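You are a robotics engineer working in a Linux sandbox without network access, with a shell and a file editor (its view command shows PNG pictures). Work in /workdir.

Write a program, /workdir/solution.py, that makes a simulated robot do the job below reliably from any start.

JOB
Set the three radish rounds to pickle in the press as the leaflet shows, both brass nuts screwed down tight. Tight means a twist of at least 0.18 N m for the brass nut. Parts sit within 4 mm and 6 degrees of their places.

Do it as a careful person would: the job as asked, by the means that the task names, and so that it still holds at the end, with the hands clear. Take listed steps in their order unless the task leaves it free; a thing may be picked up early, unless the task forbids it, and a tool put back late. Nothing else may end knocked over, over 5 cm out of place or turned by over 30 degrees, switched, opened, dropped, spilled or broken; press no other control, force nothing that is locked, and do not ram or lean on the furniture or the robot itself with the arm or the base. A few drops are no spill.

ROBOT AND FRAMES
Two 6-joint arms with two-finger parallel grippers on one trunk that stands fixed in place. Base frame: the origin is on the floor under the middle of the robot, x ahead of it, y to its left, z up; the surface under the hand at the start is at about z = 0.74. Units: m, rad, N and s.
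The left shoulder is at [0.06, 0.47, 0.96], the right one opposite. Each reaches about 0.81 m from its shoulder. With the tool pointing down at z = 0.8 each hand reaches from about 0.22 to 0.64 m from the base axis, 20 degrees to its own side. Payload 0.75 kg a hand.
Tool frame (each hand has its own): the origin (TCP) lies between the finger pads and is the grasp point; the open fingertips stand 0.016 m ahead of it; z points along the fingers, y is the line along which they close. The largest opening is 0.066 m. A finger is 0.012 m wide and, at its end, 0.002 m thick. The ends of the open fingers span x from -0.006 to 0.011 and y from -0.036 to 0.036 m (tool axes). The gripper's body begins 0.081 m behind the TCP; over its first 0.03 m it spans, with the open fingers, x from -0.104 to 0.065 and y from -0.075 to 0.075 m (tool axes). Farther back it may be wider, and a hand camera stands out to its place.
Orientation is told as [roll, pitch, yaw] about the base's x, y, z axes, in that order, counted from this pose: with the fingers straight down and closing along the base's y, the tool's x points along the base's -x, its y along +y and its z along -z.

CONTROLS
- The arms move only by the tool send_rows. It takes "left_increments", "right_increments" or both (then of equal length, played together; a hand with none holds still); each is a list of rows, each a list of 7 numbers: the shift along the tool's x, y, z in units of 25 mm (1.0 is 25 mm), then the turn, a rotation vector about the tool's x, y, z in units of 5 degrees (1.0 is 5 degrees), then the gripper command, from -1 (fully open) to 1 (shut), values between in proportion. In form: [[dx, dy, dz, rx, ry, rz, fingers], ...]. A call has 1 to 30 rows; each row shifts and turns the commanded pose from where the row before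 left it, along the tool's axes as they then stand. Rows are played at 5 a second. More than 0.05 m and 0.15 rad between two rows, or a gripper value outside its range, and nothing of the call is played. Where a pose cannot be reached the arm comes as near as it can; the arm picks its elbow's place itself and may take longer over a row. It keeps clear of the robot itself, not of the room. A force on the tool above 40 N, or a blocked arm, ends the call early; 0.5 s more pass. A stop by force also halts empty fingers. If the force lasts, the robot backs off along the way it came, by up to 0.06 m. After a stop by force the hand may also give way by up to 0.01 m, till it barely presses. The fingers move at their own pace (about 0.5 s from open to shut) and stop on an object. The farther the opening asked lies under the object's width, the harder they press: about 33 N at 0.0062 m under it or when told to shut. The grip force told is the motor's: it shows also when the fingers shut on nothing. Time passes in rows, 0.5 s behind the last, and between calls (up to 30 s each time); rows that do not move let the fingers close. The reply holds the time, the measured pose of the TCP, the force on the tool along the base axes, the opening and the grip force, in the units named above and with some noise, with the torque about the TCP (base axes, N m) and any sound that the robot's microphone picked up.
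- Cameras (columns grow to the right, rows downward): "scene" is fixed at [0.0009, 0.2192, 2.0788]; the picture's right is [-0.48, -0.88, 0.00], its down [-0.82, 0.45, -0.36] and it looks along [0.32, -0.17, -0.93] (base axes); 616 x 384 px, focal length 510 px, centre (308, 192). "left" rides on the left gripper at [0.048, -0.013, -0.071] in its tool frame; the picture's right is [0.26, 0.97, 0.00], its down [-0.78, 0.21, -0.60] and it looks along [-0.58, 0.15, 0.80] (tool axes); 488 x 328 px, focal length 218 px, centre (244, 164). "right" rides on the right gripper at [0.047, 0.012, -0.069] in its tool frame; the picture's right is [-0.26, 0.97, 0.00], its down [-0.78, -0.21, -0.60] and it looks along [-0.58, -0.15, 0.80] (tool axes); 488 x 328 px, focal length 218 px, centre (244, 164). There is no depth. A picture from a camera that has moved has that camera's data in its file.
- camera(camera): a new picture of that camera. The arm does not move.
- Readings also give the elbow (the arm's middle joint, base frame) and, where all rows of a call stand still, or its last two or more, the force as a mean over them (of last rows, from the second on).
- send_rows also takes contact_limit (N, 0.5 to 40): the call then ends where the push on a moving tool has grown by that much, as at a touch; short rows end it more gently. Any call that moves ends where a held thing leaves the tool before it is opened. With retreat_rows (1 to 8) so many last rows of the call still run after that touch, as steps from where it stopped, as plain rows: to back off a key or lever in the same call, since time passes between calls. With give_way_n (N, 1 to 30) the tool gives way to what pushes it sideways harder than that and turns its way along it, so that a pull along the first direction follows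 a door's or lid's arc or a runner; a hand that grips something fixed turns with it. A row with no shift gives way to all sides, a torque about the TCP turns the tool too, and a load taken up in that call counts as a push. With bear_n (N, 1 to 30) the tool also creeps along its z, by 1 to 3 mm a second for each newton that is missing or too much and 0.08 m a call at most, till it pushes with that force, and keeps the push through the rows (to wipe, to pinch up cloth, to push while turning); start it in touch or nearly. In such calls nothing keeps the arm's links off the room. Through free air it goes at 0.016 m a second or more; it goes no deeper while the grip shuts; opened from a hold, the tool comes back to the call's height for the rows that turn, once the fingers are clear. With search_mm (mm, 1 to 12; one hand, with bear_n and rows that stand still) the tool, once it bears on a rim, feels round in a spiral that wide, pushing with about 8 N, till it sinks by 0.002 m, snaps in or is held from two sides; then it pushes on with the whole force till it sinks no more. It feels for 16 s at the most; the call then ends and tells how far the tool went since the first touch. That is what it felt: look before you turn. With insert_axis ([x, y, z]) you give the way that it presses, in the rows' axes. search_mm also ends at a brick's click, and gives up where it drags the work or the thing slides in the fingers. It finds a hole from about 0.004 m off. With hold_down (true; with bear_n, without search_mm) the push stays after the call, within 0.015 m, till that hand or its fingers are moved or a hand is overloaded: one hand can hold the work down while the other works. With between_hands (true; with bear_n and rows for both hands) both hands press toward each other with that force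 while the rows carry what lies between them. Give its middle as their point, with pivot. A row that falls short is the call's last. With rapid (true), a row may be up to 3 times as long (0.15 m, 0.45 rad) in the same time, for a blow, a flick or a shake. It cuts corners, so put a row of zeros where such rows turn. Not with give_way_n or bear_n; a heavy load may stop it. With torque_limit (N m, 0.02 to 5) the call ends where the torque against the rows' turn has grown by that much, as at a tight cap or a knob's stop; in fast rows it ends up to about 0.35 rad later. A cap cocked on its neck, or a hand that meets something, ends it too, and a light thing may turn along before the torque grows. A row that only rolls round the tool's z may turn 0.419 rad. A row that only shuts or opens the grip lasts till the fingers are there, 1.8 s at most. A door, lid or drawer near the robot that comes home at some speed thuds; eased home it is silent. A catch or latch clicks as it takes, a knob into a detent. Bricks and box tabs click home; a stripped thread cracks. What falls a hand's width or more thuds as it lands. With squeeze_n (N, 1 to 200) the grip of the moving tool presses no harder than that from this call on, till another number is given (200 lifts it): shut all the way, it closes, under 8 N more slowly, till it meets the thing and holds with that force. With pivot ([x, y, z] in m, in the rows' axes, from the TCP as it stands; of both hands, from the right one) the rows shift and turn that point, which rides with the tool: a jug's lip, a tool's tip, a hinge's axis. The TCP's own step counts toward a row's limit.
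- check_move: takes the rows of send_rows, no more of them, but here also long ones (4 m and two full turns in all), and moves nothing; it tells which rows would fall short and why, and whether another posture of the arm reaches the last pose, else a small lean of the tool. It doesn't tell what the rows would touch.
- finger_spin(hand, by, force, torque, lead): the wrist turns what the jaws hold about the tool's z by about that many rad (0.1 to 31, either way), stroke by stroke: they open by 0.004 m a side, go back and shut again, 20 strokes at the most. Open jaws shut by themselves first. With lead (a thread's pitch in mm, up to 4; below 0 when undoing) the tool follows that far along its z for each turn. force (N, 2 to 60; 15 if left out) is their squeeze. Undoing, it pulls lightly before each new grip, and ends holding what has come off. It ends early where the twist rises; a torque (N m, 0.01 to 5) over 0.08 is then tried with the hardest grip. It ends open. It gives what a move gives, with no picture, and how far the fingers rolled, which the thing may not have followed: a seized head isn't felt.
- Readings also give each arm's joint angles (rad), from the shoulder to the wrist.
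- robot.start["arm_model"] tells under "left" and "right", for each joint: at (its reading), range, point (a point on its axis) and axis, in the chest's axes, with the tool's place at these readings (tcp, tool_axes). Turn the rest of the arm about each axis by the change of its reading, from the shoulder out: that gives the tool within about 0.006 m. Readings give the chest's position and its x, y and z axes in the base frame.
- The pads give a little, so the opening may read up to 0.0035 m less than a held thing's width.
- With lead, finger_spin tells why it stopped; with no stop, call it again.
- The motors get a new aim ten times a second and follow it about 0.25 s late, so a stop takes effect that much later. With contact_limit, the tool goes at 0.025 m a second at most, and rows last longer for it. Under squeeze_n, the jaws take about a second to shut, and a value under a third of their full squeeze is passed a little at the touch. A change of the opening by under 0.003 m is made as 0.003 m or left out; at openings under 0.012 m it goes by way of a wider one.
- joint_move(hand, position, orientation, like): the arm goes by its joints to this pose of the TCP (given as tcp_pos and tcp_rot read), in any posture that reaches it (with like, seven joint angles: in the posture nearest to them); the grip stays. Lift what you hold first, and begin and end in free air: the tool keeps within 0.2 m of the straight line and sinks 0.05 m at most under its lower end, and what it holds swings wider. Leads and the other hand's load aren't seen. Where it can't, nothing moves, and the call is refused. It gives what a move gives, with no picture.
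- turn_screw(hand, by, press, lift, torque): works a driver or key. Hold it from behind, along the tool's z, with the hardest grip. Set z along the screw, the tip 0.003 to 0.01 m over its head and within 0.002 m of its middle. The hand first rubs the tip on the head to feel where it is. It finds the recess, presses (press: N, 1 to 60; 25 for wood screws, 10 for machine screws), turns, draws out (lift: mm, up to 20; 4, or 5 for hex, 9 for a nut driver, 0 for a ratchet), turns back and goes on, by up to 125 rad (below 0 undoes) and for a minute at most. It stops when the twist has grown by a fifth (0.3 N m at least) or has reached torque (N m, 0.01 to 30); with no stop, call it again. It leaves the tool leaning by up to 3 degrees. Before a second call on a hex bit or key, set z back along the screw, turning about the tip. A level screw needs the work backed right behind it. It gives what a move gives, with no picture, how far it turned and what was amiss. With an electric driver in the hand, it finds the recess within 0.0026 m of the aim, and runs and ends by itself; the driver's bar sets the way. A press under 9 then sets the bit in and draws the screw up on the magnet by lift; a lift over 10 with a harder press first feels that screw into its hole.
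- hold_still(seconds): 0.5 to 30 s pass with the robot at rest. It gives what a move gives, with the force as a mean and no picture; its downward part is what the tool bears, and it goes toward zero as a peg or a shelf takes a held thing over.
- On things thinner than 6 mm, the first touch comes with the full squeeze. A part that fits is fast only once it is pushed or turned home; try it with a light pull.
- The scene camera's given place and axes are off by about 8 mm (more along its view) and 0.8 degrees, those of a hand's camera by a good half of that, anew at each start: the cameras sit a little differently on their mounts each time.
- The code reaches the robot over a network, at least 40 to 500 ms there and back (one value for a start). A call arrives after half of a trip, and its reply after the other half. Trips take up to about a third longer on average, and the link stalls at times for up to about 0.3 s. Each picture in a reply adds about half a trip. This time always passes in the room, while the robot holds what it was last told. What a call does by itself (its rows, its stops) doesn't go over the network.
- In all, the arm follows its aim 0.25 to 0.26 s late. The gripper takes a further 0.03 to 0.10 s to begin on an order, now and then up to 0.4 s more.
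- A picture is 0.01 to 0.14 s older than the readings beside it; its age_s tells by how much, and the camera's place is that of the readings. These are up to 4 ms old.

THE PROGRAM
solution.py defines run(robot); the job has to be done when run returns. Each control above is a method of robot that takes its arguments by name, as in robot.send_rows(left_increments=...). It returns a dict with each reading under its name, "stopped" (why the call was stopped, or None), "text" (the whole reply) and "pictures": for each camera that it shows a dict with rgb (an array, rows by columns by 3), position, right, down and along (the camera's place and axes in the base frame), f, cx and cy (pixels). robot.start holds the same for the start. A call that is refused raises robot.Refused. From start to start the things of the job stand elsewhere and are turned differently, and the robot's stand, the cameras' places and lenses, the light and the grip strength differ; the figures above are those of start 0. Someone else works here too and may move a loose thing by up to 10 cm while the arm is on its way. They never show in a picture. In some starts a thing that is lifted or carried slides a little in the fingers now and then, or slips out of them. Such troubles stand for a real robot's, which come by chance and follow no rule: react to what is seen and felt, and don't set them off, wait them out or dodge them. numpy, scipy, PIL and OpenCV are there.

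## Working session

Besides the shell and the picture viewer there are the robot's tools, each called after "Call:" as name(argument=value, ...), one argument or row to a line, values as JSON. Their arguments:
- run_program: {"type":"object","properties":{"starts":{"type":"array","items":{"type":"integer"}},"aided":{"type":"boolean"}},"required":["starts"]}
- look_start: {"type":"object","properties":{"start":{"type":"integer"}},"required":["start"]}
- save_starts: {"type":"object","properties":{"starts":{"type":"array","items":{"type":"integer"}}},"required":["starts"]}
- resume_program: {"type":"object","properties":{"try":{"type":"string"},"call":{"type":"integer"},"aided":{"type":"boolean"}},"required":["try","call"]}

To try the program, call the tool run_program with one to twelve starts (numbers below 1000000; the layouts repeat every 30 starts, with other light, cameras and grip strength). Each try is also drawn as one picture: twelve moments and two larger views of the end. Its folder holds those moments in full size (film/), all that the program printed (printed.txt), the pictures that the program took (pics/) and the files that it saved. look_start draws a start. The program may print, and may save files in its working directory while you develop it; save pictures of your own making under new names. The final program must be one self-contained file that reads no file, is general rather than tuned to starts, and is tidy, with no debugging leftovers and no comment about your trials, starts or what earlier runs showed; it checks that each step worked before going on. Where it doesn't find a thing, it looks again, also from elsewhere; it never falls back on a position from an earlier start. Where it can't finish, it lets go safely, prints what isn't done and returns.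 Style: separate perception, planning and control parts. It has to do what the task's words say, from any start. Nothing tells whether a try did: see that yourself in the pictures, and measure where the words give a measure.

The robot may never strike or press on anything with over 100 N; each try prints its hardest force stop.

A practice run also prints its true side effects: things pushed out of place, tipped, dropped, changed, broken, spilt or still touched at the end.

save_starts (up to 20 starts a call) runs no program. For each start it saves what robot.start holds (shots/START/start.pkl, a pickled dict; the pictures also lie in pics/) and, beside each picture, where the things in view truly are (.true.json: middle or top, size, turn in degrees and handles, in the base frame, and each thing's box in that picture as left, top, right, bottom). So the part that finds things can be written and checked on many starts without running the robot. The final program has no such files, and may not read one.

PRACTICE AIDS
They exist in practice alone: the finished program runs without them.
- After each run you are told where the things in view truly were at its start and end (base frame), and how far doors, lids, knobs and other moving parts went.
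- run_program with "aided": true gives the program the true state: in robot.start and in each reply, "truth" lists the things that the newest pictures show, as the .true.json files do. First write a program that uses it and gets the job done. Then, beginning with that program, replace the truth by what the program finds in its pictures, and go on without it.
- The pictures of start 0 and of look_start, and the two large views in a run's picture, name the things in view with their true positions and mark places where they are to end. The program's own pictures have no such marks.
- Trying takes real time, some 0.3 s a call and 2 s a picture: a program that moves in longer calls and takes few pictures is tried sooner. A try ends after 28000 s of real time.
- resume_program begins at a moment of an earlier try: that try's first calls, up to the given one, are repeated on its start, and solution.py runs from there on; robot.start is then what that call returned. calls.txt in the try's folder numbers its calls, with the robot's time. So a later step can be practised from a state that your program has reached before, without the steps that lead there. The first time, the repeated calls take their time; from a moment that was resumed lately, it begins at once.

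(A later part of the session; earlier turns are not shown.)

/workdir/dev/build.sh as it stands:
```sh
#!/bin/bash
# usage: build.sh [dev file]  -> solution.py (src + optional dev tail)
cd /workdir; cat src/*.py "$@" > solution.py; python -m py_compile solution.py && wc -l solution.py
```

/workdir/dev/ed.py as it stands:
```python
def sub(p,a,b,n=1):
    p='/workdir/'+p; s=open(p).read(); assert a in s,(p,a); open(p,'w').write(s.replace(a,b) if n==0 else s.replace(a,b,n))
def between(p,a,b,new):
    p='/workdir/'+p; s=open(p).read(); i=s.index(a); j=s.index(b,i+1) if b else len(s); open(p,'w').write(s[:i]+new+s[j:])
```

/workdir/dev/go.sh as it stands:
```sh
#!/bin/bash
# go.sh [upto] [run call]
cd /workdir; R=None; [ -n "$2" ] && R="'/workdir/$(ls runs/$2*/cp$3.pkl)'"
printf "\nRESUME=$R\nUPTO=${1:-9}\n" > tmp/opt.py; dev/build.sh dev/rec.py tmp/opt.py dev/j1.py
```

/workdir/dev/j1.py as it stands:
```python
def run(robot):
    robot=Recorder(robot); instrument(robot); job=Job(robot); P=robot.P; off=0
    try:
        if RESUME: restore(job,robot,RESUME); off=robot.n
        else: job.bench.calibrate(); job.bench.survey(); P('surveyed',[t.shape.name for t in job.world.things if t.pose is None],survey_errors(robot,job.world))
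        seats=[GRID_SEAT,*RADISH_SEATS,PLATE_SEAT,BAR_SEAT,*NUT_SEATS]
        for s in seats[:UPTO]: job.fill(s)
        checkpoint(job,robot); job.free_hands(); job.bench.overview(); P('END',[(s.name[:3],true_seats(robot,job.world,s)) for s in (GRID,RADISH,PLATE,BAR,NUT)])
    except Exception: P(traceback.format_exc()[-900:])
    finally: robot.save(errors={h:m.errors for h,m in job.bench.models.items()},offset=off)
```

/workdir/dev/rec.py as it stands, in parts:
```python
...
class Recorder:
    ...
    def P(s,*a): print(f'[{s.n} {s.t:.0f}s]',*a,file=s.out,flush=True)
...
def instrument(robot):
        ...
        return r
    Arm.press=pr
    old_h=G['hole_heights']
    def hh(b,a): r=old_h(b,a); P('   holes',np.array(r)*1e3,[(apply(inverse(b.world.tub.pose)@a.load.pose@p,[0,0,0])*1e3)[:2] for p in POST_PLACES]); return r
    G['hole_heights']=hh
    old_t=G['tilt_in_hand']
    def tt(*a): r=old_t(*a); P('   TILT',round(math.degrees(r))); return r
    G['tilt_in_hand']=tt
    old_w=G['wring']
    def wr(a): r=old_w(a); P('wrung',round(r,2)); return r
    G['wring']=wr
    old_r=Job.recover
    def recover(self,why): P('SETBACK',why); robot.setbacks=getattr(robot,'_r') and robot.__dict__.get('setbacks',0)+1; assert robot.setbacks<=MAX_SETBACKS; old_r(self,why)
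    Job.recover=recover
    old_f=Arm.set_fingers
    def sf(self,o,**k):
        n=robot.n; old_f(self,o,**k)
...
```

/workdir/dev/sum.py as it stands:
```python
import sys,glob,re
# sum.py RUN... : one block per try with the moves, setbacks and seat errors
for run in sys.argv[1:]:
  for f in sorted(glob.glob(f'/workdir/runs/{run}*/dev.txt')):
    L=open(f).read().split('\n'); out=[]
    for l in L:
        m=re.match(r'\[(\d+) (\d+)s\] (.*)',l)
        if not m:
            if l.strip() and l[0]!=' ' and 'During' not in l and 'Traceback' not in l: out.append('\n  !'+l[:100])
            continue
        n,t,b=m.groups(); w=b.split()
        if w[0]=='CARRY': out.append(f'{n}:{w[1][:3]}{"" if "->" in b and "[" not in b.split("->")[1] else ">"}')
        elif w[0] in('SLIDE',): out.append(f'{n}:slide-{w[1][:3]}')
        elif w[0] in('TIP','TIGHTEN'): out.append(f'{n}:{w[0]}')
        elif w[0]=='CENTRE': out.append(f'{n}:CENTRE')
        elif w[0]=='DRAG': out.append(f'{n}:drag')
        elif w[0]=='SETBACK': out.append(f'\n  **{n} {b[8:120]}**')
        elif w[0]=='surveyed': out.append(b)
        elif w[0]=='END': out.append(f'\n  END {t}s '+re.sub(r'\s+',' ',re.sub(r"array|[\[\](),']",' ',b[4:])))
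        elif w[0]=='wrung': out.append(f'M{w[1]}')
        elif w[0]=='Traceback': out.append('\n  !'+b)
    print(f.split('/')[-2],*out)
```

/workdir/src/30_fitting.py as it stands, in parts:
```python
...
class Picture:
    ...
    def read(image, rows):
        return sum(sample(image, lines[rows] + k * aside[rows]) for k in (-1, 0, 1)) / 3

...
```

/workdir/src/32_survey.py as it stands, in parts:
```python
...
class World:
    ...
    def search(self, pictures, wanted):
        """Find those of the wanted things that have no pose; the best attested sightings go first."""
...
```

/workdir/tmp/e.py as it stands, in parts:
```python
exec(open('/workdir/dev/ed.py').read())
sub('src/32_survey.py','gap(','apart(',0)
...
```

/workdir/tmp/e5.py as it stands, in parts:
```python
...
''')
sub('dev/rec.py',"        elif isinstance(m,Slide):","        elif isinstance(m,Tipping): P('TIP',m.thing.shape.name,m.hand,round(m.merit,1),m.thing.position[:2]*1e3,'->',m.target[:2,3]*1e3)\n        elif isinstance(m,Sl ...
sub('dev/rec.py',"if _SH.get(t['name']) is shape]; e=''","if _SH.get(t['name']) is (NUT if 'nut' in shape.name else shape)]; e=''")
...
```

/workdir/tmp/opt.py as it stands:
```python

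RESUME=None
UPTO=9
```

```bash
cd /workdir; python dev/sum.py 051; grep -h "TILT" -B1 runs/051*/dev.txt | grep -v "^--" | cut -c1-150 | sed -e 's/\[[-0-9. ]*\] \[[-0-9. ]*\] err/err/'; cat > dev/taps.py <<'E'
import sys,glob,re
for f in sorted(glob.glob(f'/workdir/runs/{sys.argv[1]}*/dev.txt')):
    L=open(f).read().split('\n'); o=[]
    for i,l in enumerate(L):
        if 'TILT' in l:
            d=next(L[j] for j in range(i,0,-1) if 'descend' in L[j]); o.append(f"{float(re.search(r'\[ *(\S+) +(\S+) ',d.split('descend')[1]).group(2))-8:.1f}/{l.split()[-1]}")
        if 'screwed' in l: o.append('|')
    print(f.split('/')[-2],*o)
E
python dev/taps.py 051
```

```text
051_start22 surveyed [] [6, -1, 9, 9, 7, 3, 1, 4, 8, 9] 25:drag 45:drag 71:gri 
  **77 the grid is not where it was** 82:gri 118:rad 156:rad 199:rad> 224:rad 262:nut> 288:nut> 
  **299 the right arm stopped short (stopped in row 4 (right hand): the held thing left the tool; the commanded pose is ** 308:nut> 
  **320 the right arm stopped short (stopped in row 7 (right hand): the held thing left the tool; the commanded pose is ** 329:nut> 
  **341 the right arm stopped short (stopped in row 6 (right hand): the held thing left the tool; the commanded pose is ** 350:nut> 
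  **352 the nut does not lie as was thought** 357:TIP 379:TIP 404:nut> 428:slide-pla 446:pla 482:bar 515:nut M0.06 M0.28 M0.31 698:nut M0.26 M0.28 
  END 1367s  gri -1. -0. 22.5 0 rad pla 3. -0.9 49. 0 bar 1. -1. 90. 0 nut -108. 0.1 107.2 0 108. -1.1 107.2 0 
051_start24 surveyed [] [7, -1, 8, 11, 8, 4, 5, 4, 10, 7] 24:drag 45:gri 88:rad 129:rad> 157:rad 197:rad> 221:rad 262:nut> 288:slide-pla 306:pla 343:bar 378:nut M0.34 471:nut M0.33 
  END 1192s  gri -0. -2. 22.5 0 rad pla -1. -2. 49. 0 bar 0. 0. 90. 0 nut 108. 0.1 107.2 0 -108. -1.1 107.2 0 
051_start25 surveyed [] [5, -1, 9, 9, 4, 3, 7, 9, 1, 1] 24:bar> 47:drag 67:drag 92:drag 115:gri 
  **134 the tub is not where it was** 153:gri 194:rad 
  **198 the radish round is not where it was** 203:rad 243:rad> 269:rad 309:CENTRE 331:rad 370:nut> 396:slide-pla 417:pla 456:bar> 483:bar 516:nut M0.33 615:nut M0.35 
  END 1304s  gri -1.9 -2.1 22.5 0 rad pla 0. -0. 49. 0 bar 0.1 -1. 90. 0 nut 107.2 0.5 107.2 0 -108.2 -0.6 107.2 0 
051_start26 surveyed [] [6, -1, 6, 6, 6, 5, 7, 6, 4, 5] 24:drag 44:drag 69:gri 116:rad 
  **121 the radish round is not where it was** 126:rad 167:rad 205:rad> 232:rad 272:nut> 299:slide-pla 318:slide-pla 336:pla 372:bar 408:nut M0.33 503:nut M0.33 
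  END 1268s  gri -1.1 -2. 22.5 0 rad pla -0. -1. 49. 0 bar 1. -1. 90. 0 nut -108.1 -0.2 107.2 0 108. -0.8 107.2 0 
[541 909s]    fit nut 0.79/39 err [ 1.7  3.6 -5. ] yaw 0.0 tilt 0.4/1
[541 909s]    TILT 0
[551 919s]    fit nut 0.80/41 err [ 1.9  4.1 -4.6] yaw 0.0 tilt 1.6/0
[551 919s]    TILT 2
[728 1175s]    fit nut 0.84/41 err [ 0.2  5.4 -2.7] yaw 0.0 tilt 0.6/0
[728 1175s]    TILT 1
[739 1186s]    fit nut 0.87/43 err [ 0.6  5.1 -1.9] yaw 0.0 tilt 0.8/0
[739 1186s]    TILT 1
[409 819s]    fit nut 0.73/36 err [ 1.3  6.2 -2.1] yaw 0.0 tilt 0.5/1
[409 819s]    TILT 1
[418 832s]    fit nut 0.82/40 err [ 1.3  6.3 -2. ] yaw 0.0 tilt 1.1/0
[418 832s]    TILT 2
[499 1032s]    fit nut 0.75/41 err [-2.6  8.3 -3.2] yaw 0.0 tilt 1.6/1
[499 1032s]    TILT 1
[508 1045s]    fit nut 0.72/39 err [-1.9  7.7 -1.2] yaw 0.0 tilt 0.6/0
[508 1045s]    TILT 0
[545 911s]    fit nut 0.87/41 err [-3.1  1.4 -2.5] yaw 0.0 tilt 0.6/1
[545 911s]    TILT 1
[555 922s]    fit nut 0.82/38 err [-2.7  1.7 -1.5] yaw 0.0 tilt 1.0/0
[555 922s]    TILT 2
[646 1110s]    fit nut 0.79/38 err [-5.9  2.  -1.5] yaw 0.0 tilt 0.6/1
[646 1110s]    TILT 0
[654 1119s]    fit nut 0.89/44 err [-6.5  1.9 -2.8] yaw 0.0 tilt 1.2/0
[654 1119s]    TILT 2
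[435 870s]    fit nut 0.87/42 err [ 1.   4.  -1.9] yaw 0.0 tilt 0.9/1
[435 870s]    TILT 0
[443 881s]    fit nut 0.77/36 err [ 1.6  4.3 -1.4] yaw 0.0 tilt 0.4/0
[443 881s]    TILT 0
[535 1086s]    fit nut 0.91/42 err [-1.8  5.7 -1.9] yaw 0.0 tilt 0.2/0
[535 1086s]    TILT 0
[545 1100s]    fit nut 0.89/41 err [-1.9  5.3 -1.5] yaw 0.0 tilt 0.9/0
[545 1100s]    TILT 1
051_start22 | 10.5/0 4.8/2 | 11.4/1 6.4/1
051_start24 | 11.8/1 5.9/2 | 15.6/1 7.5/0
051_start25 | 11.2/1 5.0/2 | 13.0/0 6.6/2
051_start26 | 13.0/0 7.8/0 | 11.3/0 5.7/1
```

```bash
cd /workdir; awk -F'[][ ]' '$2>=262 && $2<=352' runs/051_start22/dev.txt | grep -v "fit upt\|fit fal" | cut -c1-175 | awk '!/fit/ || c[$1]++<1'; awk -F'[][ ]' '$2>=494 && $2<=510' runs/051_start24/dev.txt | grep -v fit | cut -c1-150
```

```text
[262 426s]    fit tub 0.99/121 [-0.5 -0.5 -1.2] [-0.2 -0.7 -0.2] err [ 2.5  4.6 -1.5] yaw 1.0 tilt 0.7/0
[262 426s]   SEAT est [-2.  -1.4  0.1] true [(array([-2. , -2. , 27.5]), 0), (array([54. , -2.1, 27.5]), 0), (array([-54. ,  -0.9,  27.5]), 0)]
[262 426s] CARRY nut right lean 30 merit 3.6 [ 484.4 -341.7] -> [ 480. -310.]
[266 447s]    fit nut 0.88/51 [ 0.1 -6.2 -0.2] [-0.   0.  11.2] err [ 0.4  5.8 -1.5] yaw 0.0 tilt 0.0/0
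[267 450s]    settle r 0 [ 0.5  0.7 -4.9]  
[268 450s]    fit nut 0.89/55 [ 0.3  0.7 -0.5] [-0.   0.1 -0. ] err [ 0.9  4.9 -2.4] yaw 0.0 tilt 0.1/0
[269 452s]    fingers 44 -> 44.0 0.0
[269 452s]    settle r 0 [ 0.9  0.  -2.2]  
[272 455s]    descend r 3 [ 0.3  0.4 -0.9]   0.8/2 1.2/2 0.3/1
[273 456s]    fingers 0 -> 28.3 20.5
[276 459s]    fit nut 0.86/46 [ 0.4 -0.3 -0.6] [-0. -0. -0.] err [ 0.5  4.2 -2.6] yaw 0.0 tilt 0.0/0
[278 463s]    fit nut 0.74/35 [ 0.1  0.2 -0.2] [ 0.  0. -0.] err [ 1.2  4.2 -2.7] yaw 0.0 tilt 0.3/0
[283 470s]    descend r 4 [ 2.  13.6  1.3] [-0.1  0.2 -0.1]  0.7/0 0.7/1 2.0/7
[284 470s]    fingers 42 -> 42.3 0.1
[288 475s]    fit nut 0.95/59 [-0.6 -0.6 -1.5] [-0.   0.1 -0.6] err [ 0.4  3.3 -2.8] yaw 0.0 tilt 0.1/0
[288 475s] CARRY nut right lean 25 merit 3.5 [ 664.5 -202.9] -> [345. -10.]
[290 486s]    fit nut 0.85/50 [-6.4 -3.8 -0.9] [-0.1  0.   5.3] err [ 1.9  0.6 -2.2] yaw 0.0 tilt 0.1/0
[291 489s]    settle r 0 [ 0.8 -0.2 -3.8]  
[292 489s]    fit nut 0.89/55 [ 0.1 -0.4 -0.4] [-0.1  0.1 -0. ] err [ 2.7  0.5 -3.3] yaw 0.0 tilt 0.2/0
[293 490s]    fingers 44 -> 44.0 0.1
[293 490s]    settle r 0 [1.4 0.  6. ]  
[296 494s]    descend r 3 [1.6 2.4 9.7]   0.8/1 1.0/1 1.6/1
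[297 495s]    fingers 0 -> 27.7 20.4
[299 498s] SETBACK the right arm stopped short (stopped in row 4 (right hand): the held thing left the tool; the commanded pose is now the measured one)
[302 502s]    fingers 6 -> 5.9 0.0
[308 513s] CARRY nut right lean 25 merit 3.5 [ 658.  -210.1] -> [360. -25.]
[310 527s]    fit nut 0.89/55 [ 0.3 -0.  -0.4] [0.  0.  7.2] err [ 1.3  2.  -1.6] yaw 0.0 tilt 0.0/0
[311 530s]    settle r 0 [ 1.  -1.2  1.1]  
[312 530s]    fit nut 0.93/58 [ 0.1 -0.3 -0.5] [ 0.1  0.1 -0. ] err [ 2.   1.8 -2.9] yaw 0.0 tilt 0.2/0
[313 531s]    fingers 44 -> 44.0 0.0
[313 531s]    settle r 0 [0.5 0.  0.3]  
[315 533s]    descend r 2 [ 0.5 -0.3 -0.1]   1.4/1 0.5/1
[316 534s]    fingers 0 -> 28.3 19.6
[319 537s]    fit nut 0.91/48 [ 0.6 -0.2 -0.1] [ 0.  0. -0.] err [ 1.4  0.7 -2.4] yaw 0.0 tilt 0.9/1
[320 539s] SETBACK the right arm stopped short (stopped in row 7 (right hand): the held thing left the tool; the commanded pose is now the measured one)
[323 544s]    fingers 6 -> 5.9 0.0
[329 555s] CARRY nut right lean 25 merit 3.5 [ 657.5 -211.2] -> [345. -25.]
[331 568s]    fit nut 0.90/54 [-5.2 -0.7 -0.7] [ -0.    0.  -10.7] err [ 2.1  0.7 -1.9] yaw 0.0 tilt 0.0/0
[332 571s]    settle r 0 [ 0.6  0.9 -0.2]  
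[333 571s]    fit nut 0.88/55 [ 0.  -0.4 -0.5] [-0.   0.1  0. ] err [ 3.   0.8 -3.2] yaw 0.0 tilt 0.2/0
[334 572s]    fingers 44 -> 44.0 0.0
[334 572s]    settle r 0 [ 1.4  0.  -0.1]  
[336 575s]    descend r 2 [ 1.2 -1.  -4.5]   0.9/1 1.2/1
[337 576s]    fingers 0 -> 28.0 19.9
[340 578s]    fit nut 0.84/45 [ 0.3 -0.3  0.2] [-0.  0. -0.] err [ 3.3  1.2 -3. ] yaw 0.0 tilt 0.4/1
[341 580s] SETBACK the right arm stopped short (stopped in row 6 (right hand): the held thing left the tool; the commanded pose is now the measured one)
[344 584s]    fingers 6 -> 5.9 0.0
[350 596s] CARRY nut right lean 35 merit 3.2 [ 686.6 -199.4] -> [345. -25.]
[352 609s]    fit nut 0.55/34 [-7.2 -6.3 -2.2] [0.  0.  0.7] err [ 0.5 -0.4 -3.5] yaw 0.0 tilt 0.0/180
[352 609s] SETBACK the nut does not lie as was thought
[494 1025s]    settle l 0 [ 0.9 -1.  -0.1]  
[495 1028s]    settle l 1 [ 0.6 -0.7 -1.8]  
[498 1032s]    descend l 3 [ 0.9 23.6 -0.6] [0.1 0.  0. ]  0.8/-1 1.3/8
[499 1032s]    TILT 1
[503 1039s]    settle l 2 [ 0.5 -1.4  1.6]  
[507 1045s]    descend l 4 [ 0.7 15.5 -0.4] [0.1 0.  0.1]  1.0/0 0.6/5 0.6/10
[508 1045s]    TILT 0
[510 1054s]    fingers 40 -> 40.3 0.1
```

```bash
cd /workdir; python - <<'E'
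exec(open('/workdir/dev/ed.py').read())
p='dev/rec.py'
sub(p,"    old_w=G['wring']","    old_tp=G['tap']\n    def tp(*a,**k): r=old_tp(*a,**k); P('   TAP',round(r*1e3,1)); return r\n    G['tap']=tp\n    old_w=G['wring']")
E
cat > dev/taps.py <<'E'
import sys,glob,re
for f in sorted(glob.glob(f'/workdir/runs/{sys.argv[1]}*/dev.txt')):
    print(f.split('/')[-2],*['|' if 'screwed' in l else l.split()[-1]+'°'*('TILT' in l) for l in open(f) if re.search('TILT|TAP|screwed',l)])
E
python dev/show.py 051_start22 "[276,319,340]" 1.3; python dev/trace.py 051_start22 297 299 | cut -c1-330;  python dev/trace.py 051_start22 317 320 | cut -c1-330; grep -l "left the tool" runs/0[345]*/printed.txt | while read f; do echo $f $(grep -c "left the tool" $f); done
```

```text
297 r 1 daim [0 0 0 0 0 0] dq [ 0  1  1 -3 -3  4] lag [  0 -11  -8   1   4   2] [ 661.  -210.2  758.5] F [1 1 5] 
298 r 2 daim [  0 -14  -1  -2  -4   1] dq [ 0  0 -1 -2  2  0] lag [  0 -25  -7   1  -2   3] [ 660.8 -210.3  758.5] F [-3 -2  2] 
299 r 4 daim [  0 -13   7  -7  51   3] dq [  0 -38   0  -6  49   5] lag [0 0 0 0 0 0] [ 659.5 -211.1  779.4] F [1 0 0] stopped in row 4 (right hand): the held thing left the tool; the commanded pose is now the measured one
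317 r 2 daim [  0 -12   3   1  -1  -1] dq [ 0  0  1  3 -4  1] lag [  1 -25  -8  -5  -1   2] [ 658.8 -209.9  760.6] F [ 3  2 -1] 
318 r 4 daim [  0 -58   9   9  39 -10] dq [  1 -35   1   6  47  -7] lag [  0 -48   0  -3  -9  -1] [ 656.4 -210.2  778.9] F [ 5  2 -2] 
320 r 30 daim [  0 -59 -44  12 159 -21] dq [   0 -107  -44    9  150  -21] lag [0 0 0 0 0 0] [ 656.3 -210.8  852.6] F [ 0  1 -2] stopped in row 7 (right hand): the held thing left the tool; the commanded pose is now the measured one
runs/032_start2/printed.txt 1
runs/035_start8/printed.txt 2
runs/037_start2/printed.txt 1
runs/037_start6/printed.txt 1
runs/039_start10/printed.txt 1
runs/041_start14/printed.txt 1
runs/045_start16/printed.txt 2
runs/046_start19/printed.txt 2
runs/046_start20/printed.txt 1
runs/046_start21/printed.txt 2
runs/051_start22/printed.txt 3
```

View /workdir/tmp/a.png

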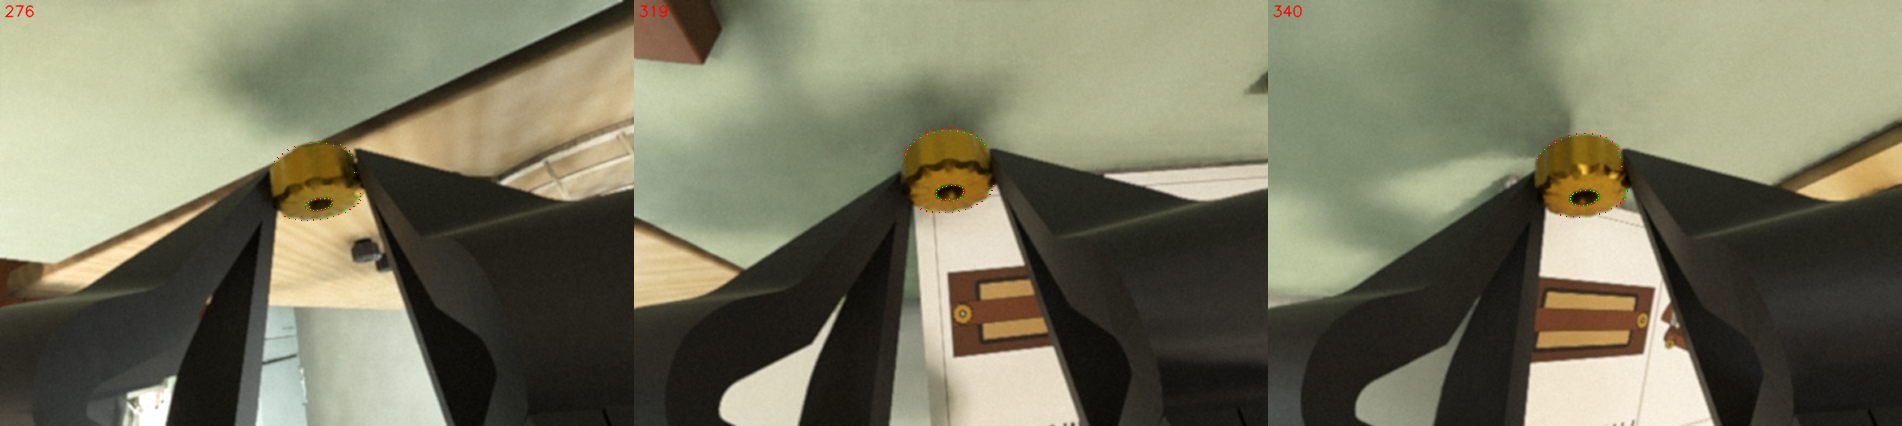

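```bash
cd /workdir; python - <<'E'
import glob,re,collections
C=collections.Counter(); S=collections.Counter()
for f in sorted(glob.glob('runs/0[345]*/dev.txt')):
    last=None; n0=0; g=None
    for l in open(f):
        m=re.match(r'\[(\d+) \d+s\] CARRY (.*?) (left|right) lean (\S+)',l)
        if m: last=(m.group(2),'lean' if abs(int(m.group(4)))>10 else 'up'); C[last]+=1; ln=m.group(4)
        m2=re.match(r'\[(\d+) \d+s\] +fingers 0 -> (\S+) (\S+)',l)
        if m2: g=m2.groups()
        if 'left the tool' in l and 'SETBACK' in l: S[last]+=1; print(f[5:16],last,ln,g,l[:6],re.search(r'row \d+',l).group(0))
for k in C: print(k,S[k],C[k])
E
```

```text
032_start2/ ('bar', 'up') 0 ('473', '31.5', '30.2') [477 7 row 6
035_start8/ ('radish round', 'lean') -20 ('124', '44.6', '9.9') [128 2 row 9
035_start8/ ('nut', 'up') 0 ('427', '27.5', '32.7') [429 6 row 4
037_start2/ ('radish round', 'up') -8 ('157', '44.4', '11.2') [161 2 row 27
037_start6/ ('nut', 'up') 0 ('444', '27.6', '29.5') [448 7 row 9
039_start10 ('radish round', 'up') 0 ('230', '44.5', '10.2') [232 3 row 4
041_start14 ('nut', 'up') 0 ('393', '28.0', '32.8') [397 7 row 1
045_start16 ('radish round', 'up') -8 ('211', '44.8', '11.1') [215 3 row 5
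045_start16 ('nut', 'up') -8 ('298', '28.0', '30.0') [300 4 row 4
046_start19 ('radish round', 'up') -8 ('210', '44.6', '10.3') [212 4 row 4
046_start19 ('bar', 'up') 0 ('407', '31.4', '33.4') [409 7 row 4
046_start21 ('radish round', 'up') -8 ('256', '44.8', '11.1') [260 4 row 5
046_start21 ('nut', 'up') 0 ('584', '28.1', '29.2') [588 9 row 12
051_start22 ('nut', 'lean') 25 ('297', '27.7', '20.4') [299 4 row 4
051_start22 ('nut', 'lean') 25 ('316', '28.3', '19.6') [320 5 row 7
051_start22 ('nut', 'lean') 25 ('337', '28.0', '19.9') [341 5 row 6
('nut', 'up') 5 109
('grid', 'lean') 0 52
('radish round', 'lean') 1 46
('radish round', 'up') 5 133
('plate', 'lean') 0 55
('bar', 'up') 2 43
('nut', 'lean') 3 25
('grid', 'up') 0 4
('bar', 'lean') 0 10
('fallen nut', 'up') 0 1
```

```bash
cd /workdir; dev/go.sh 9
```

```text
2662 solution.py
```

Call:
run_program(
  starts=[57,58,30,33,41],
  aided=true,
)

```text
start 57: the program ran to its end; ended at 441 s after 235 calls; force stops 0; side effects: none; picture: runs/052_start57/film.png
truly, at the start (base frame, m): radish round middle [0.395, -0.056, 0.751], turned 12.0 degrees; radish round middle [0.304, 0.156, 0.751], turned 168.0 degrees; radish round middle [0.365, -0.147, 0.751], turned 138.0 degrees; press tub middle [0.514, 0.087, 0.799], turned -92.0 degrees; drain grid middle [0.634, 0.334, 0.751], turned -1.0 degrees; pressing plate middle [0.644, 0.102, 0.76], turned 100.0 degrees; cross bar middle [0.553, -0.14, 0.748], turned 8.0 degrees; brass nut middle [0.6, -0.225, 0.749], turned -163.0 degrees; brass nut middle [0.441, -0.22, 0.749], turned 1.0 degrees; small cutting board middle [0.372, 0.07, 0.743], turned -90.0 degrees; thumb nut middle [0.437, -0.43, 0.75], turned -90.0 degrees
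truly, at the end (base frame, m): radish round middle [0.472, -0.049, 0.778], turned 101.0 degrees; radish round middle [0.304, 0.156, 0.751], turned 168.0 degrees; radish round middle [0.473, 0.007, 0.778], turned 61.0 degrees; press tub middle [0.473, 0.007, 0.799], turned -92.0 degrees; drain grid middle [0.475, 0.007, 0.774], turned -92.0 degrees; pressing plate middle [0.644, 0.102, 0.76], turned 100.0 degrees; cross bar middle [0.553, -0.14, 0.748], turned 8.0 degrees; brass nut middle [0.6, -0.225, 0.749], turned -163.0 degrees; brass nut middle [0.441, -0.22, 0.749], turned 1.0 degrees; short post middle [0.367, 0.662, 0.771], turned -90.0 degrees; short post middle [0.412, 0.662, 0.771], turned -90.0 degrees; medium post middle [0.457, 0.662, 0.791], turned -90.0 degrees; medium post middle [0.502, 0.662, 0.791], turned -90.0 degrees; thumb nut middle [0.437, -0.51, 0.75], turned -90.0 degrees; noodle chute middle [0.497, 0.588, 0.764], turned 180.0 degrees; tall post middle [0.547, 0.662, 0.811], turned -90.0 degrees
Starting the step afresh: the grid is not where it was.
Starting the step afresh: no way is seen to get a radish round in bay 3.
Starting the step afresh: no way is seen to get a radish round in bay 3.
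Starting the step afresh: no way is seen to get a radish round in bay 3.
Starting the step afresh: no way is seen to get a radish round in bay 3.

start 58: the program ran to its end; ended at 1159 s after 626 calls; force stops 0; side effects: none; picture: runs/052_start58/film.png
truly, at the start (base frame, m): radish round middle [0.382, -0.151, 0.751], turned -98.0 degrees; radish round middle [0.491, -0.15, 0.751], turned 164.0 degrees; radish round middle [0.373, 0.153, 0.751], turned -87.0 degrees; press tub middle [0.534, 0.019, 0.799], turned -89.0 degrees; drain grid middle [0.506, 0.266, 0.751], turned 6.0 degrees; pressing plate middle [0.684, 0.139, 0.76], turned 111.0 degrees; cross bar middle [0.512, -0.3, 0.748], turned -3.0 degrees; brass nut middle [0.62, -0.228, 0.749], turned -30.0 degrees; brass nut middle [0.604, -0.146, 0.749], turned -4.0 degrees; small cutting board middle [0.422, 0.02, 0.743], turned -90.0 degrees; thumb nut middle [0.487, -0.48, 0.75], turned -90.0 degrees; noodle chute middle [0.547, 0.398, 0.764], turned 180.0 degrees; thumb nut middle [0.487, -0.56, 0.75], turned -90.0 degrees
truly, at the end (base frame, m): press tub middle [0.49, 0.006, 0.799], turned -93.0 degrees; drain grid middle [0.492, 0.006, 0.774], turned -93.0 degrees; pressing plate middle [0.49, 0.007, 0.809], turned 87.0 degrees; cross bar middle [0.49, 0.007, 0.838], turned 87.0 degrees; brass nut middle [0.484, -0.101, 0.855], turned -37.0 degrees; brass nut middle [0.496, 0.114, 0.855], turned -53.0 degrees; short post middle [0.417, 0.612, 0.771], turned -90.0 degrees; short post middle [0.462, 0.612, 0.771], turned -90.0 degrees; medium post middle [0.507, 0.612, 0.791], turned -90.0 degrees; thumb nut middle [0.487, -0.56, 0.75], turned -90.0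 degrees; medium post middle [0.552, 0.612, 0.791], turned -90.0 degrees; thumb nut middle [0.487, -0.48, 0.75], turned -90.0 degrees; noodle chute middle [0.547, 0.538, 0.764], turned 180.0 degrees; post rack middle [0.552, 0.612, 0.751], turned -90.0 degrees; noodle chute middle [0.547, 0.468, 0.764], turned 180.0 degrees; noodle chute middle [0.547, 0.398, 0.764], turned 180.0 degrees

start 30: the program ran to its end; ended at 849 s after 442 calls; force stops 0; side effects: none; picture: runs/052_start30/film.png
truly, at the start (base frame, m): radish round middle [0.368, -0.152, 0.754], turned -136.0 degrees; radish round middle [0.664, -0.078, 0.751], turned -64.0 degrees; radish round middle [0.314, 0.171, 0.751], turned -64.0 degrees; press tub middle [0.498, -0.011, 0.799], turned -92.0 degrees; drain grid middle [0.463, 0.268, 0.751], turned 3.0 degrees; pressing plate middle [0.641, 0.107, 0.76], turned -81.0 degrees; cross bar middle [0.584, -0.209, 0.748], turned -6.0 degrees; brass nut middle [0.333, -0.301, 0.749], turned -102.0 degrees; brass nut middle [0.388, -0.231, 0.749], turned 59.0 degrees; small cutting board middle [0.372, -0.03, 0.743], turned -90.0 degrees
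truly, at the end (base frame, m): radish round middle [0.473, -0.066, 0.778], turned 63.0 degrees; radish round middle [0.632, -0.103, 0.763], turned -49.0 degrees; radish round middle [0.472, -0.011, 0.778], turned 29.0 degrees; press tub middle [0.472, -0.01, 0.799], turned -89.0 degrees; drain grid middle [0.475, -0.011, 0.774], turned -89.0 degrees; pressing plate middle [0.641, 0.107, 0.76], turned -81.0 degrees; cross bar middle [0.584, -0.209, 0.748], turned -6.0 degrees; brass nut middle [0.333, -0.301, 0.749], turned -102.0 degrees; brass nut middle [0.388, -0.231, 0.749], turned 59.0 degrees; short post middle [0.367, 0.562, 0.771], turned -90.0 degrees; short post middle [0.412, 0.562, 0.771], turned -90.0 degrees; medium post middle [0.457, 0.562, 0.791], turned -90.0 degrees; thumb nut middle [0.437, -0.61, 0.75], turned -90.0 degrees; medium post middle [0.502, 0.562, 0.791], turned -90.0 degrees; thumb nut middle [0.437, -0.53, 0.75], turned -90.0 degrees; post rack middle [0.502, 0.562, 0.751], turned -90.0 degrees
Starting the step afresh: the radish round is not where it was.

start 33: the program ran to its end; ended at 1266 s after 701 calls; force stops 0; side effects: none; picture: runs/052_start33/film.png
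truly, at the start (base frame, m): radish round middle [0.425, 0.231, 0.751], turned -3.0 degrees; radish round middle [0.474, 0.144, 0.751], turned -138.0 degrees; radish round middle [0.289, -0.062, 0.757], turned -36.0 degrees; press tub middle [0.451, -0.112, 0.799], turned -89.0 degrees; drain grid middle [0.329, 0.117, 0.751], turned 7.0 degrees; pressing plate middle [0.612, -0.075, 0.76], turned -99.0 degrees; cross bar middle [0.447, -0.27, 0.748], turned 0.0 degrees; brass nut middle [0.488, -0.325, 0.749], turned -123.0 degrees; brass nut middle [0.615, -0.305, 0.749], turned 83.0 degrees; small cutting board middle [0.298, -0.102, 0.743], turned -66.0 degrees; noodle chute middle [0.447, 0.298, 0.764], turned 180.0 degrees; thumb nut middle [0.387, -0.58, 0.75], turned -90.0 degrees; leaflet middle [0.781, -0.077, 0.873], turned -90.0 degrees; noodle chute middle [0.447, 0.368, 0.764], turned 180.0 degrees; fan guard middle [0.557, -0.595, 0.774], turned -90.0 degrees
truly, at the end (base frame, m): press tub middle [0.444, -0.012, 0.799], turned -90.0 degrees; pressing plate middle [0.446, -0.009, 0.809], turned -90.0 degrees; cross bar middle [0.445, -0.011, 0.838], turned 90.0 degrees; brass nut middle [0.444, -0.12, 0.855], turned 28.0 degrees; brass nut middle [0.445, 0.096, 0.855], turned 65.0 degrees; thumb nut middle [0.387, -0.58, 0.75], turned -90.0 degrees; thumb nut middle [0.387, -0.66, 0.75], turned -90.0 degrees; fan guard middle [0.557, -0.595, 0.774], turned -90.0 degrees; noodle chute middle [0.447, 0.368, 0.764], turned 180.0 degrees
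Starting the step afresh: the left arm stopped short (stopped in row 4 (left hand): the held thing left the tool; the commanded pose is now the measured one).
Starting the step afresh: the tub is not where it was.

start 41: the program ran to its end; ended at 1108 s after 668 calls; force stops 0; side effects: none; picture: runs/052_start41/film.png
truly, at the start (base frame, m): radish round middle [0.298, 0.001, 0.751], turned -2.0 degrees; radish round middle [0.349, 0.075, 0.755], turned -117.0 degrees; radish round middle [0.41, -0.258, 0.751], turned 70.0 degrees; press tub middle [0.505, 0.003, 0.799], turned -91.0 degrees; drain grid middle [0.431, 0.252, 0.751], turned 173.0 degrees; pressing plate middle [0.635, -0.029, 0.76], turned -92.0 degrees; cross bar middle [0.604, -0.293, 0.748], turned 55.0 degrees; brass nut middle [0.404, -0.165, 0.749], turned -68.0 degrees; brass nut middle [0.643, -0.15, 0.749], turned 0.0 degrees; small cutting board middle [0.386, -0.022, 0.743], turned -93.0 degrees
truly, at the end (base frame, m): press tub middle [0.477, 0.004, 0.799], turned -90.0 degrees; drain grid middle [0.479, 0.003, 0.774], turned 90.0 degrees; pressing plate middle [0.477, 0.005, 0.809], turned -90.0 degrees; cross bar middle [0.478, 0.005, 0.838], turned 90.0 degrees; brass nut middle [0.478, -0.104, 0.855], turned 108.0 degrees; brass nut middle [0.477, 0.112, 0.855], turned -33.0 degrees; short post middle [0.367, 0.562, 0.771], turned -90.0 degrees; short post middle [0.412, 0.562, 0.771], turned -90.0 degrees; medium post middle [0.457, 0.562, 0.791], turned -90.0 degrees; thumb nut middle [0.437, -0.61, 0.75], turned -90.0 degrees; thumb nut middle [0.437, -0.53, 0.75], turned -90.0 degrees; medium post middle [0.502, 0.562, 0.791],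 turned -90.0 degrees; tall post middle [0.547, 0.562, 0.811], turned -90.0 degrees; post rack middle [0.502, 0.562, 0.751], turned -90.0 degrees; noodle chute middle [0.497, 0.488, 0.764], turned -180.0 degrees; tall post middle [0.592, 0.562, 0.811], turned -90.0 degrees
Starting the step afresh: the grid is not where it was.
```

```bash
cd /workdir; python dev/sum.py 052; python dev/taps.py 052
```

```text
052_start30 surveyed [] [8, -1, 5, 11, 10, 8, 8, 5, 9, 10] 24:drag 45:drag 68:gri 106:rad 145:rad> 172:rad 210:slide-rad 228:slide-rad 246:slide-rad 265:slide-rad 284:slide-rad 303:slide-rad 321:slide-rad 340:slide-rad 358:slide-rad 377:slide-rad 396:slide-rad 415:slide-rad 434:rad> 
  **437 the radish round is not where it was** 
  !IndexError: too many indices for array: array is 0-dimensional, but 2 were indexed
052_start33 surveyed [] [4, -1, 3, 4, 4, 5, 4, 6, 5, 6] 51:gri> 
  **63 the left arm stopped short (stopped in row 4 (left hand): the held thing left the tool; the commanded pose is no** 72:gri> 96:drag 116:gri 156:rad 200:CENTRE 222:rad> 249:rad 291:rad 332:nut> 359:slide-pla 377:pla 
  **397 the tub is not where it was** 415:pla 450:bar 484:nut M0.33 595:nut M0.34 
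  END 1266s  gri -1. -2. 22.5 0 rad -54. -1. 27.5 0 pla 3. -2. 49. 0 bar 1. -1. 90. 0 nut -108. 0. 107.2 0 108. -1. 107.2 0 
052_start41 surveyed [] [3, -1, 2, 4, 1, 2, 2, 2, 3, 1] 25:slide-cut 45:drag 68:drag 90:gri 
  **99 the grid is not where it was** 104:gri 144:rad 188:rad 227:rad> 254:rad 292:nut> 319:slide-pla 337:pla 373:bar> 400:bar 431:nut M0.37 531:nut M0.09 M0.35 
  END 1108s  gri -1. -2. 22.5 0 rad pla 1. 0. 49. 0 bar 1. -1. 90. 0 nut -108. -1. 107.2 0 108. 0. 107.2 0 
052_start57 surveyed [] [4, -1, 4, 5, 5, 3, 4, 412, 6, 6] 25:rad> 49:drag 69:drag 94:gri 
  **100 the grid is not where it was** 105:gri 141:rad 182:CENTRE 187:rad 
  **227 no way is seen to get a radish round in bay 3** 
  **232 no way is seen to get a radish round in bay 3** 
  **233 no way is seen to get a radish round in bay 3** 
  **234 no way is seen to get a radish round in bay 3** 
  **235 no way is seen to get a radish round in bay 3** 
  !<run_path>.Setback: no way is seen to get a radish round in bay 3 
  !AssertionError
052_start58 surveyed [] [4, -1, 4, 5, 4, 2, 2, 2, 4, 4] 24:slide-cut 42:drag 62:drag 89:gri 125:rad 168:rad 210:rad> 236:rad 277:nut> 304:nut> 328:slide-pla 349:pla 385:bar 421:nut M0.33 522:nut M0.33 
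  END 1158s  gri 0.1 -2. 22.5 0 rad pla 1. 0.1 49. 0 bar 1. 0.1 90. 0 nut -107.2 0.4 107.2 0 108.2 -0.3 107.2 0 
052_start30
052_start33 | 1° 11.6 2° 5.8 | 1° 11.4 0° 6.1
052_start41 | 1° 11.4 1° 5.9 | 1° 10.1 2° 4.5
052_start57
052_start58 | 1° 9.8 2° 4.0 | 0° 10.1 0° 4.5
```

```bash
cd /workdir; tail -14 runs/052_start30/dev.txt | cut -c1-170; awk -F'[][ ]' '$2>=210 && $2<=266' runs/052_start30/dev.txt | cut -c1-175; grep "SLIDE" runs/052_start30/dev.txt; ls runs/052_start57/pics | head -50 | tr '\n' ' '
```

```text
  File "solution.py", line 1614, in toward
    or next(filter(None, (self.slide(thing, seat) for thing in things)), None)
       ~~~~^^^^^^^^^^^^^^^^^^^^^^^^^^^^^^^^^^^^^^^^^^^^^^^^^^^^^^^^^^^^^^^^^^^
  File "solution.py", line 1614, in <genexpr>
    or next(filter(None, (self.slide(thing, seat) for thing in things)), None)
                          ~~~~~~~~~~^^^^^^^^^^^^^
  File "solution.py", line 1569, in slide
    way, onward = flood(regions, here), self._seat_options(terrain, seat)
                  ~~~~~^^^^^^^^^^^^^^^
  File "solution.py", line 1387, in flood
    steps[source] = 0
    ~~~~~^^^^^^^^
IndexError: too many indices for array: array is 0-dimensional, but 2 were indexed

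[210 376s]    fit tub 0.94/112 [ 0.6  0.  -0.2] [0.1 0.2 0.4] err [ 7.9  3.2 -0.5] yaw 0.2 tilt 0.2/0
[210 376s]    fit radis 1.04/74 [0.8 0.2 0.1] [ 0.  0. -0.] err [ 7.8  4.  -0.3] yaw 0.0 tilt 0.2/0
[210 376s]   SEAT est [0.8 0.2 0.1] true [(array([-56. ,  -0. ,  27.5]), 0), (array([-1. ,  0. , 27.5]), 0)]
[210 376s] SLIDE radish round right 47 [671.9 -75.2] [-30. -30.]
[212 386s]    fit radis 1.01/66 [-1.  -2.6 -2.8] [-0.2  0.  -0. ] err [ 7.   0.3 -3.3] yaw 0.0 tilt 0.2/0
[213 388s]    settle r 0 [ 0.7  0.  -4.7]  
[214 388s]    fit radis 1.00/65 [ 0.1  0.2 -0.4] [-0.1 -0.1 -0. ] err [ 7.   0.5 -3.8] yaw 0.0 tilt 0.3/0
[215 390s]    fingers 0 -> 0.0 25.8
[220 396s]    descend r 5 [ 4.2 16.7 -1.1] [-0.  0. -0.]  0.5/2 1.1/1 1.3/2 3.8/5
[228 411s] SLIDE radish round right 47 [671.9 -75.3] [-30. -30.]
[231 424s]    fit radis 1.06/71 [-1.  -2.6 -2.6] [-0.2 -0.   0.3] err [ 7.9  1.1 -3.1] yaw 0.0 tilt 0.2/0
[232 426s]    settle r 0 [ 2.2 -1.3  1.1]  
[233 426s]    fit radis 1.00/66 [ 0.4  0.4 -0.9] [-0.1 -0.1 -0. ] err [ 8.2  1.6 -4.1] yaw 0.0 tilt 0.3/0
[234 428s]    fingers 0 -> 0.0 25.4
[238 433s]    descend r 4 [ 3.6 16.8 -1.7] [ 0.  0. -0.]  1.1/2 1.3/2 3.5/4
[246 448s] SLIDE radish round right 47 [671.9 -75.4] [-30. -30.]
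[249 461s]    fit radis 0.91/61 [-5.5 -4.1 -0.6] [ 0.1 -0.4  0.1] err [ 3.3 -0.5 -1.1] yaw 0.0 tilt 0.4/0
[250 463s]    settle r 0 [ 1.6 -0.9 -3.2]  
[251 463s]    fit radis 1.00/66 [ 4.4  1.6 -2.7] [-0.3  0.2 -0. ] err [ 7.8  1.2 -3.8] yaw 0.0 tilt 0.3/0
[252 465s]    fingers 0 -> 0.0 25.5
[257 472s]    descend r 5 [ 4.9 16.8 -4.8] [ 0.  0. -0.]  2.0/2 3.2/2 1.1/3 4.2/5
[265 486s] SLIDE radish round right 47 [671.7 -75.5] [-30. -30.]
[210 376s] SLIDE radish round right 47 [671.9 -75.2] [-30. -30.]
[228 411s] SLIDE radish round right 47 [671.9 -75.3] [-30. -30.]
[246 448s] SLIDE radish round right 47 [671.9 -75.4] [-30. -30.]
[265 486s] SLIDE radish round right 47 [671.7 -75.5] [-30. -30.]
[284 524s] SLIDE radish round right 47 [671.7 -75.5] [-30. -30.]
[303 563s] SLIDE radish round right 47 [671.6 -75.6] [-30. -30.]
[321 600s] SLIDE radish round right 47 [671.6 -75.6] [-30. -30.]
[340 638s] SLIDE radish round right 47 [671.6 -75.6] [-30. -30.]
[358 675s] SLIDE radish round right 47 [671.3 -75.7] [-30. -30.]
[377 712s] SLIDE radish round right 47 [671.2 -75.8] [-30. -30.]
[396 749s] SLIDE radish round right 47 [671.1 -75.8] [-30. -30.]
[415 787s] SLIDE radish round right 47 [671.1 -75.9] [-30. -30.]
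000_left.json 000_left.png 000_right.json 000_right.png 000_scene.json 000_scene.png 003_scene.json 003_scene.png 006_left.json 006_left.png 010_left.json 010_left.png 013_left.json 013_left.png 016_left.json 016_left.png 021_right.json 021_right.png 024_right.json 024_right.png 027_right.json 027_right.png 030_right.json 030_right.png 032_scene.json 032_scene.png 033_scene.json 033_scene.png 036_right.json 036_right.png 038_right.json 038_right.png 046_right.json 046_right.png 052_right.json 052_right.png 064_right.json 064_right.png 066_right.json 066_right.png 068_right.json 068_right.png 087_right.json 087_right.png 093_left.json 093_left.png 095_left.json 095_left.png 116_left.json 116_left.png 
```

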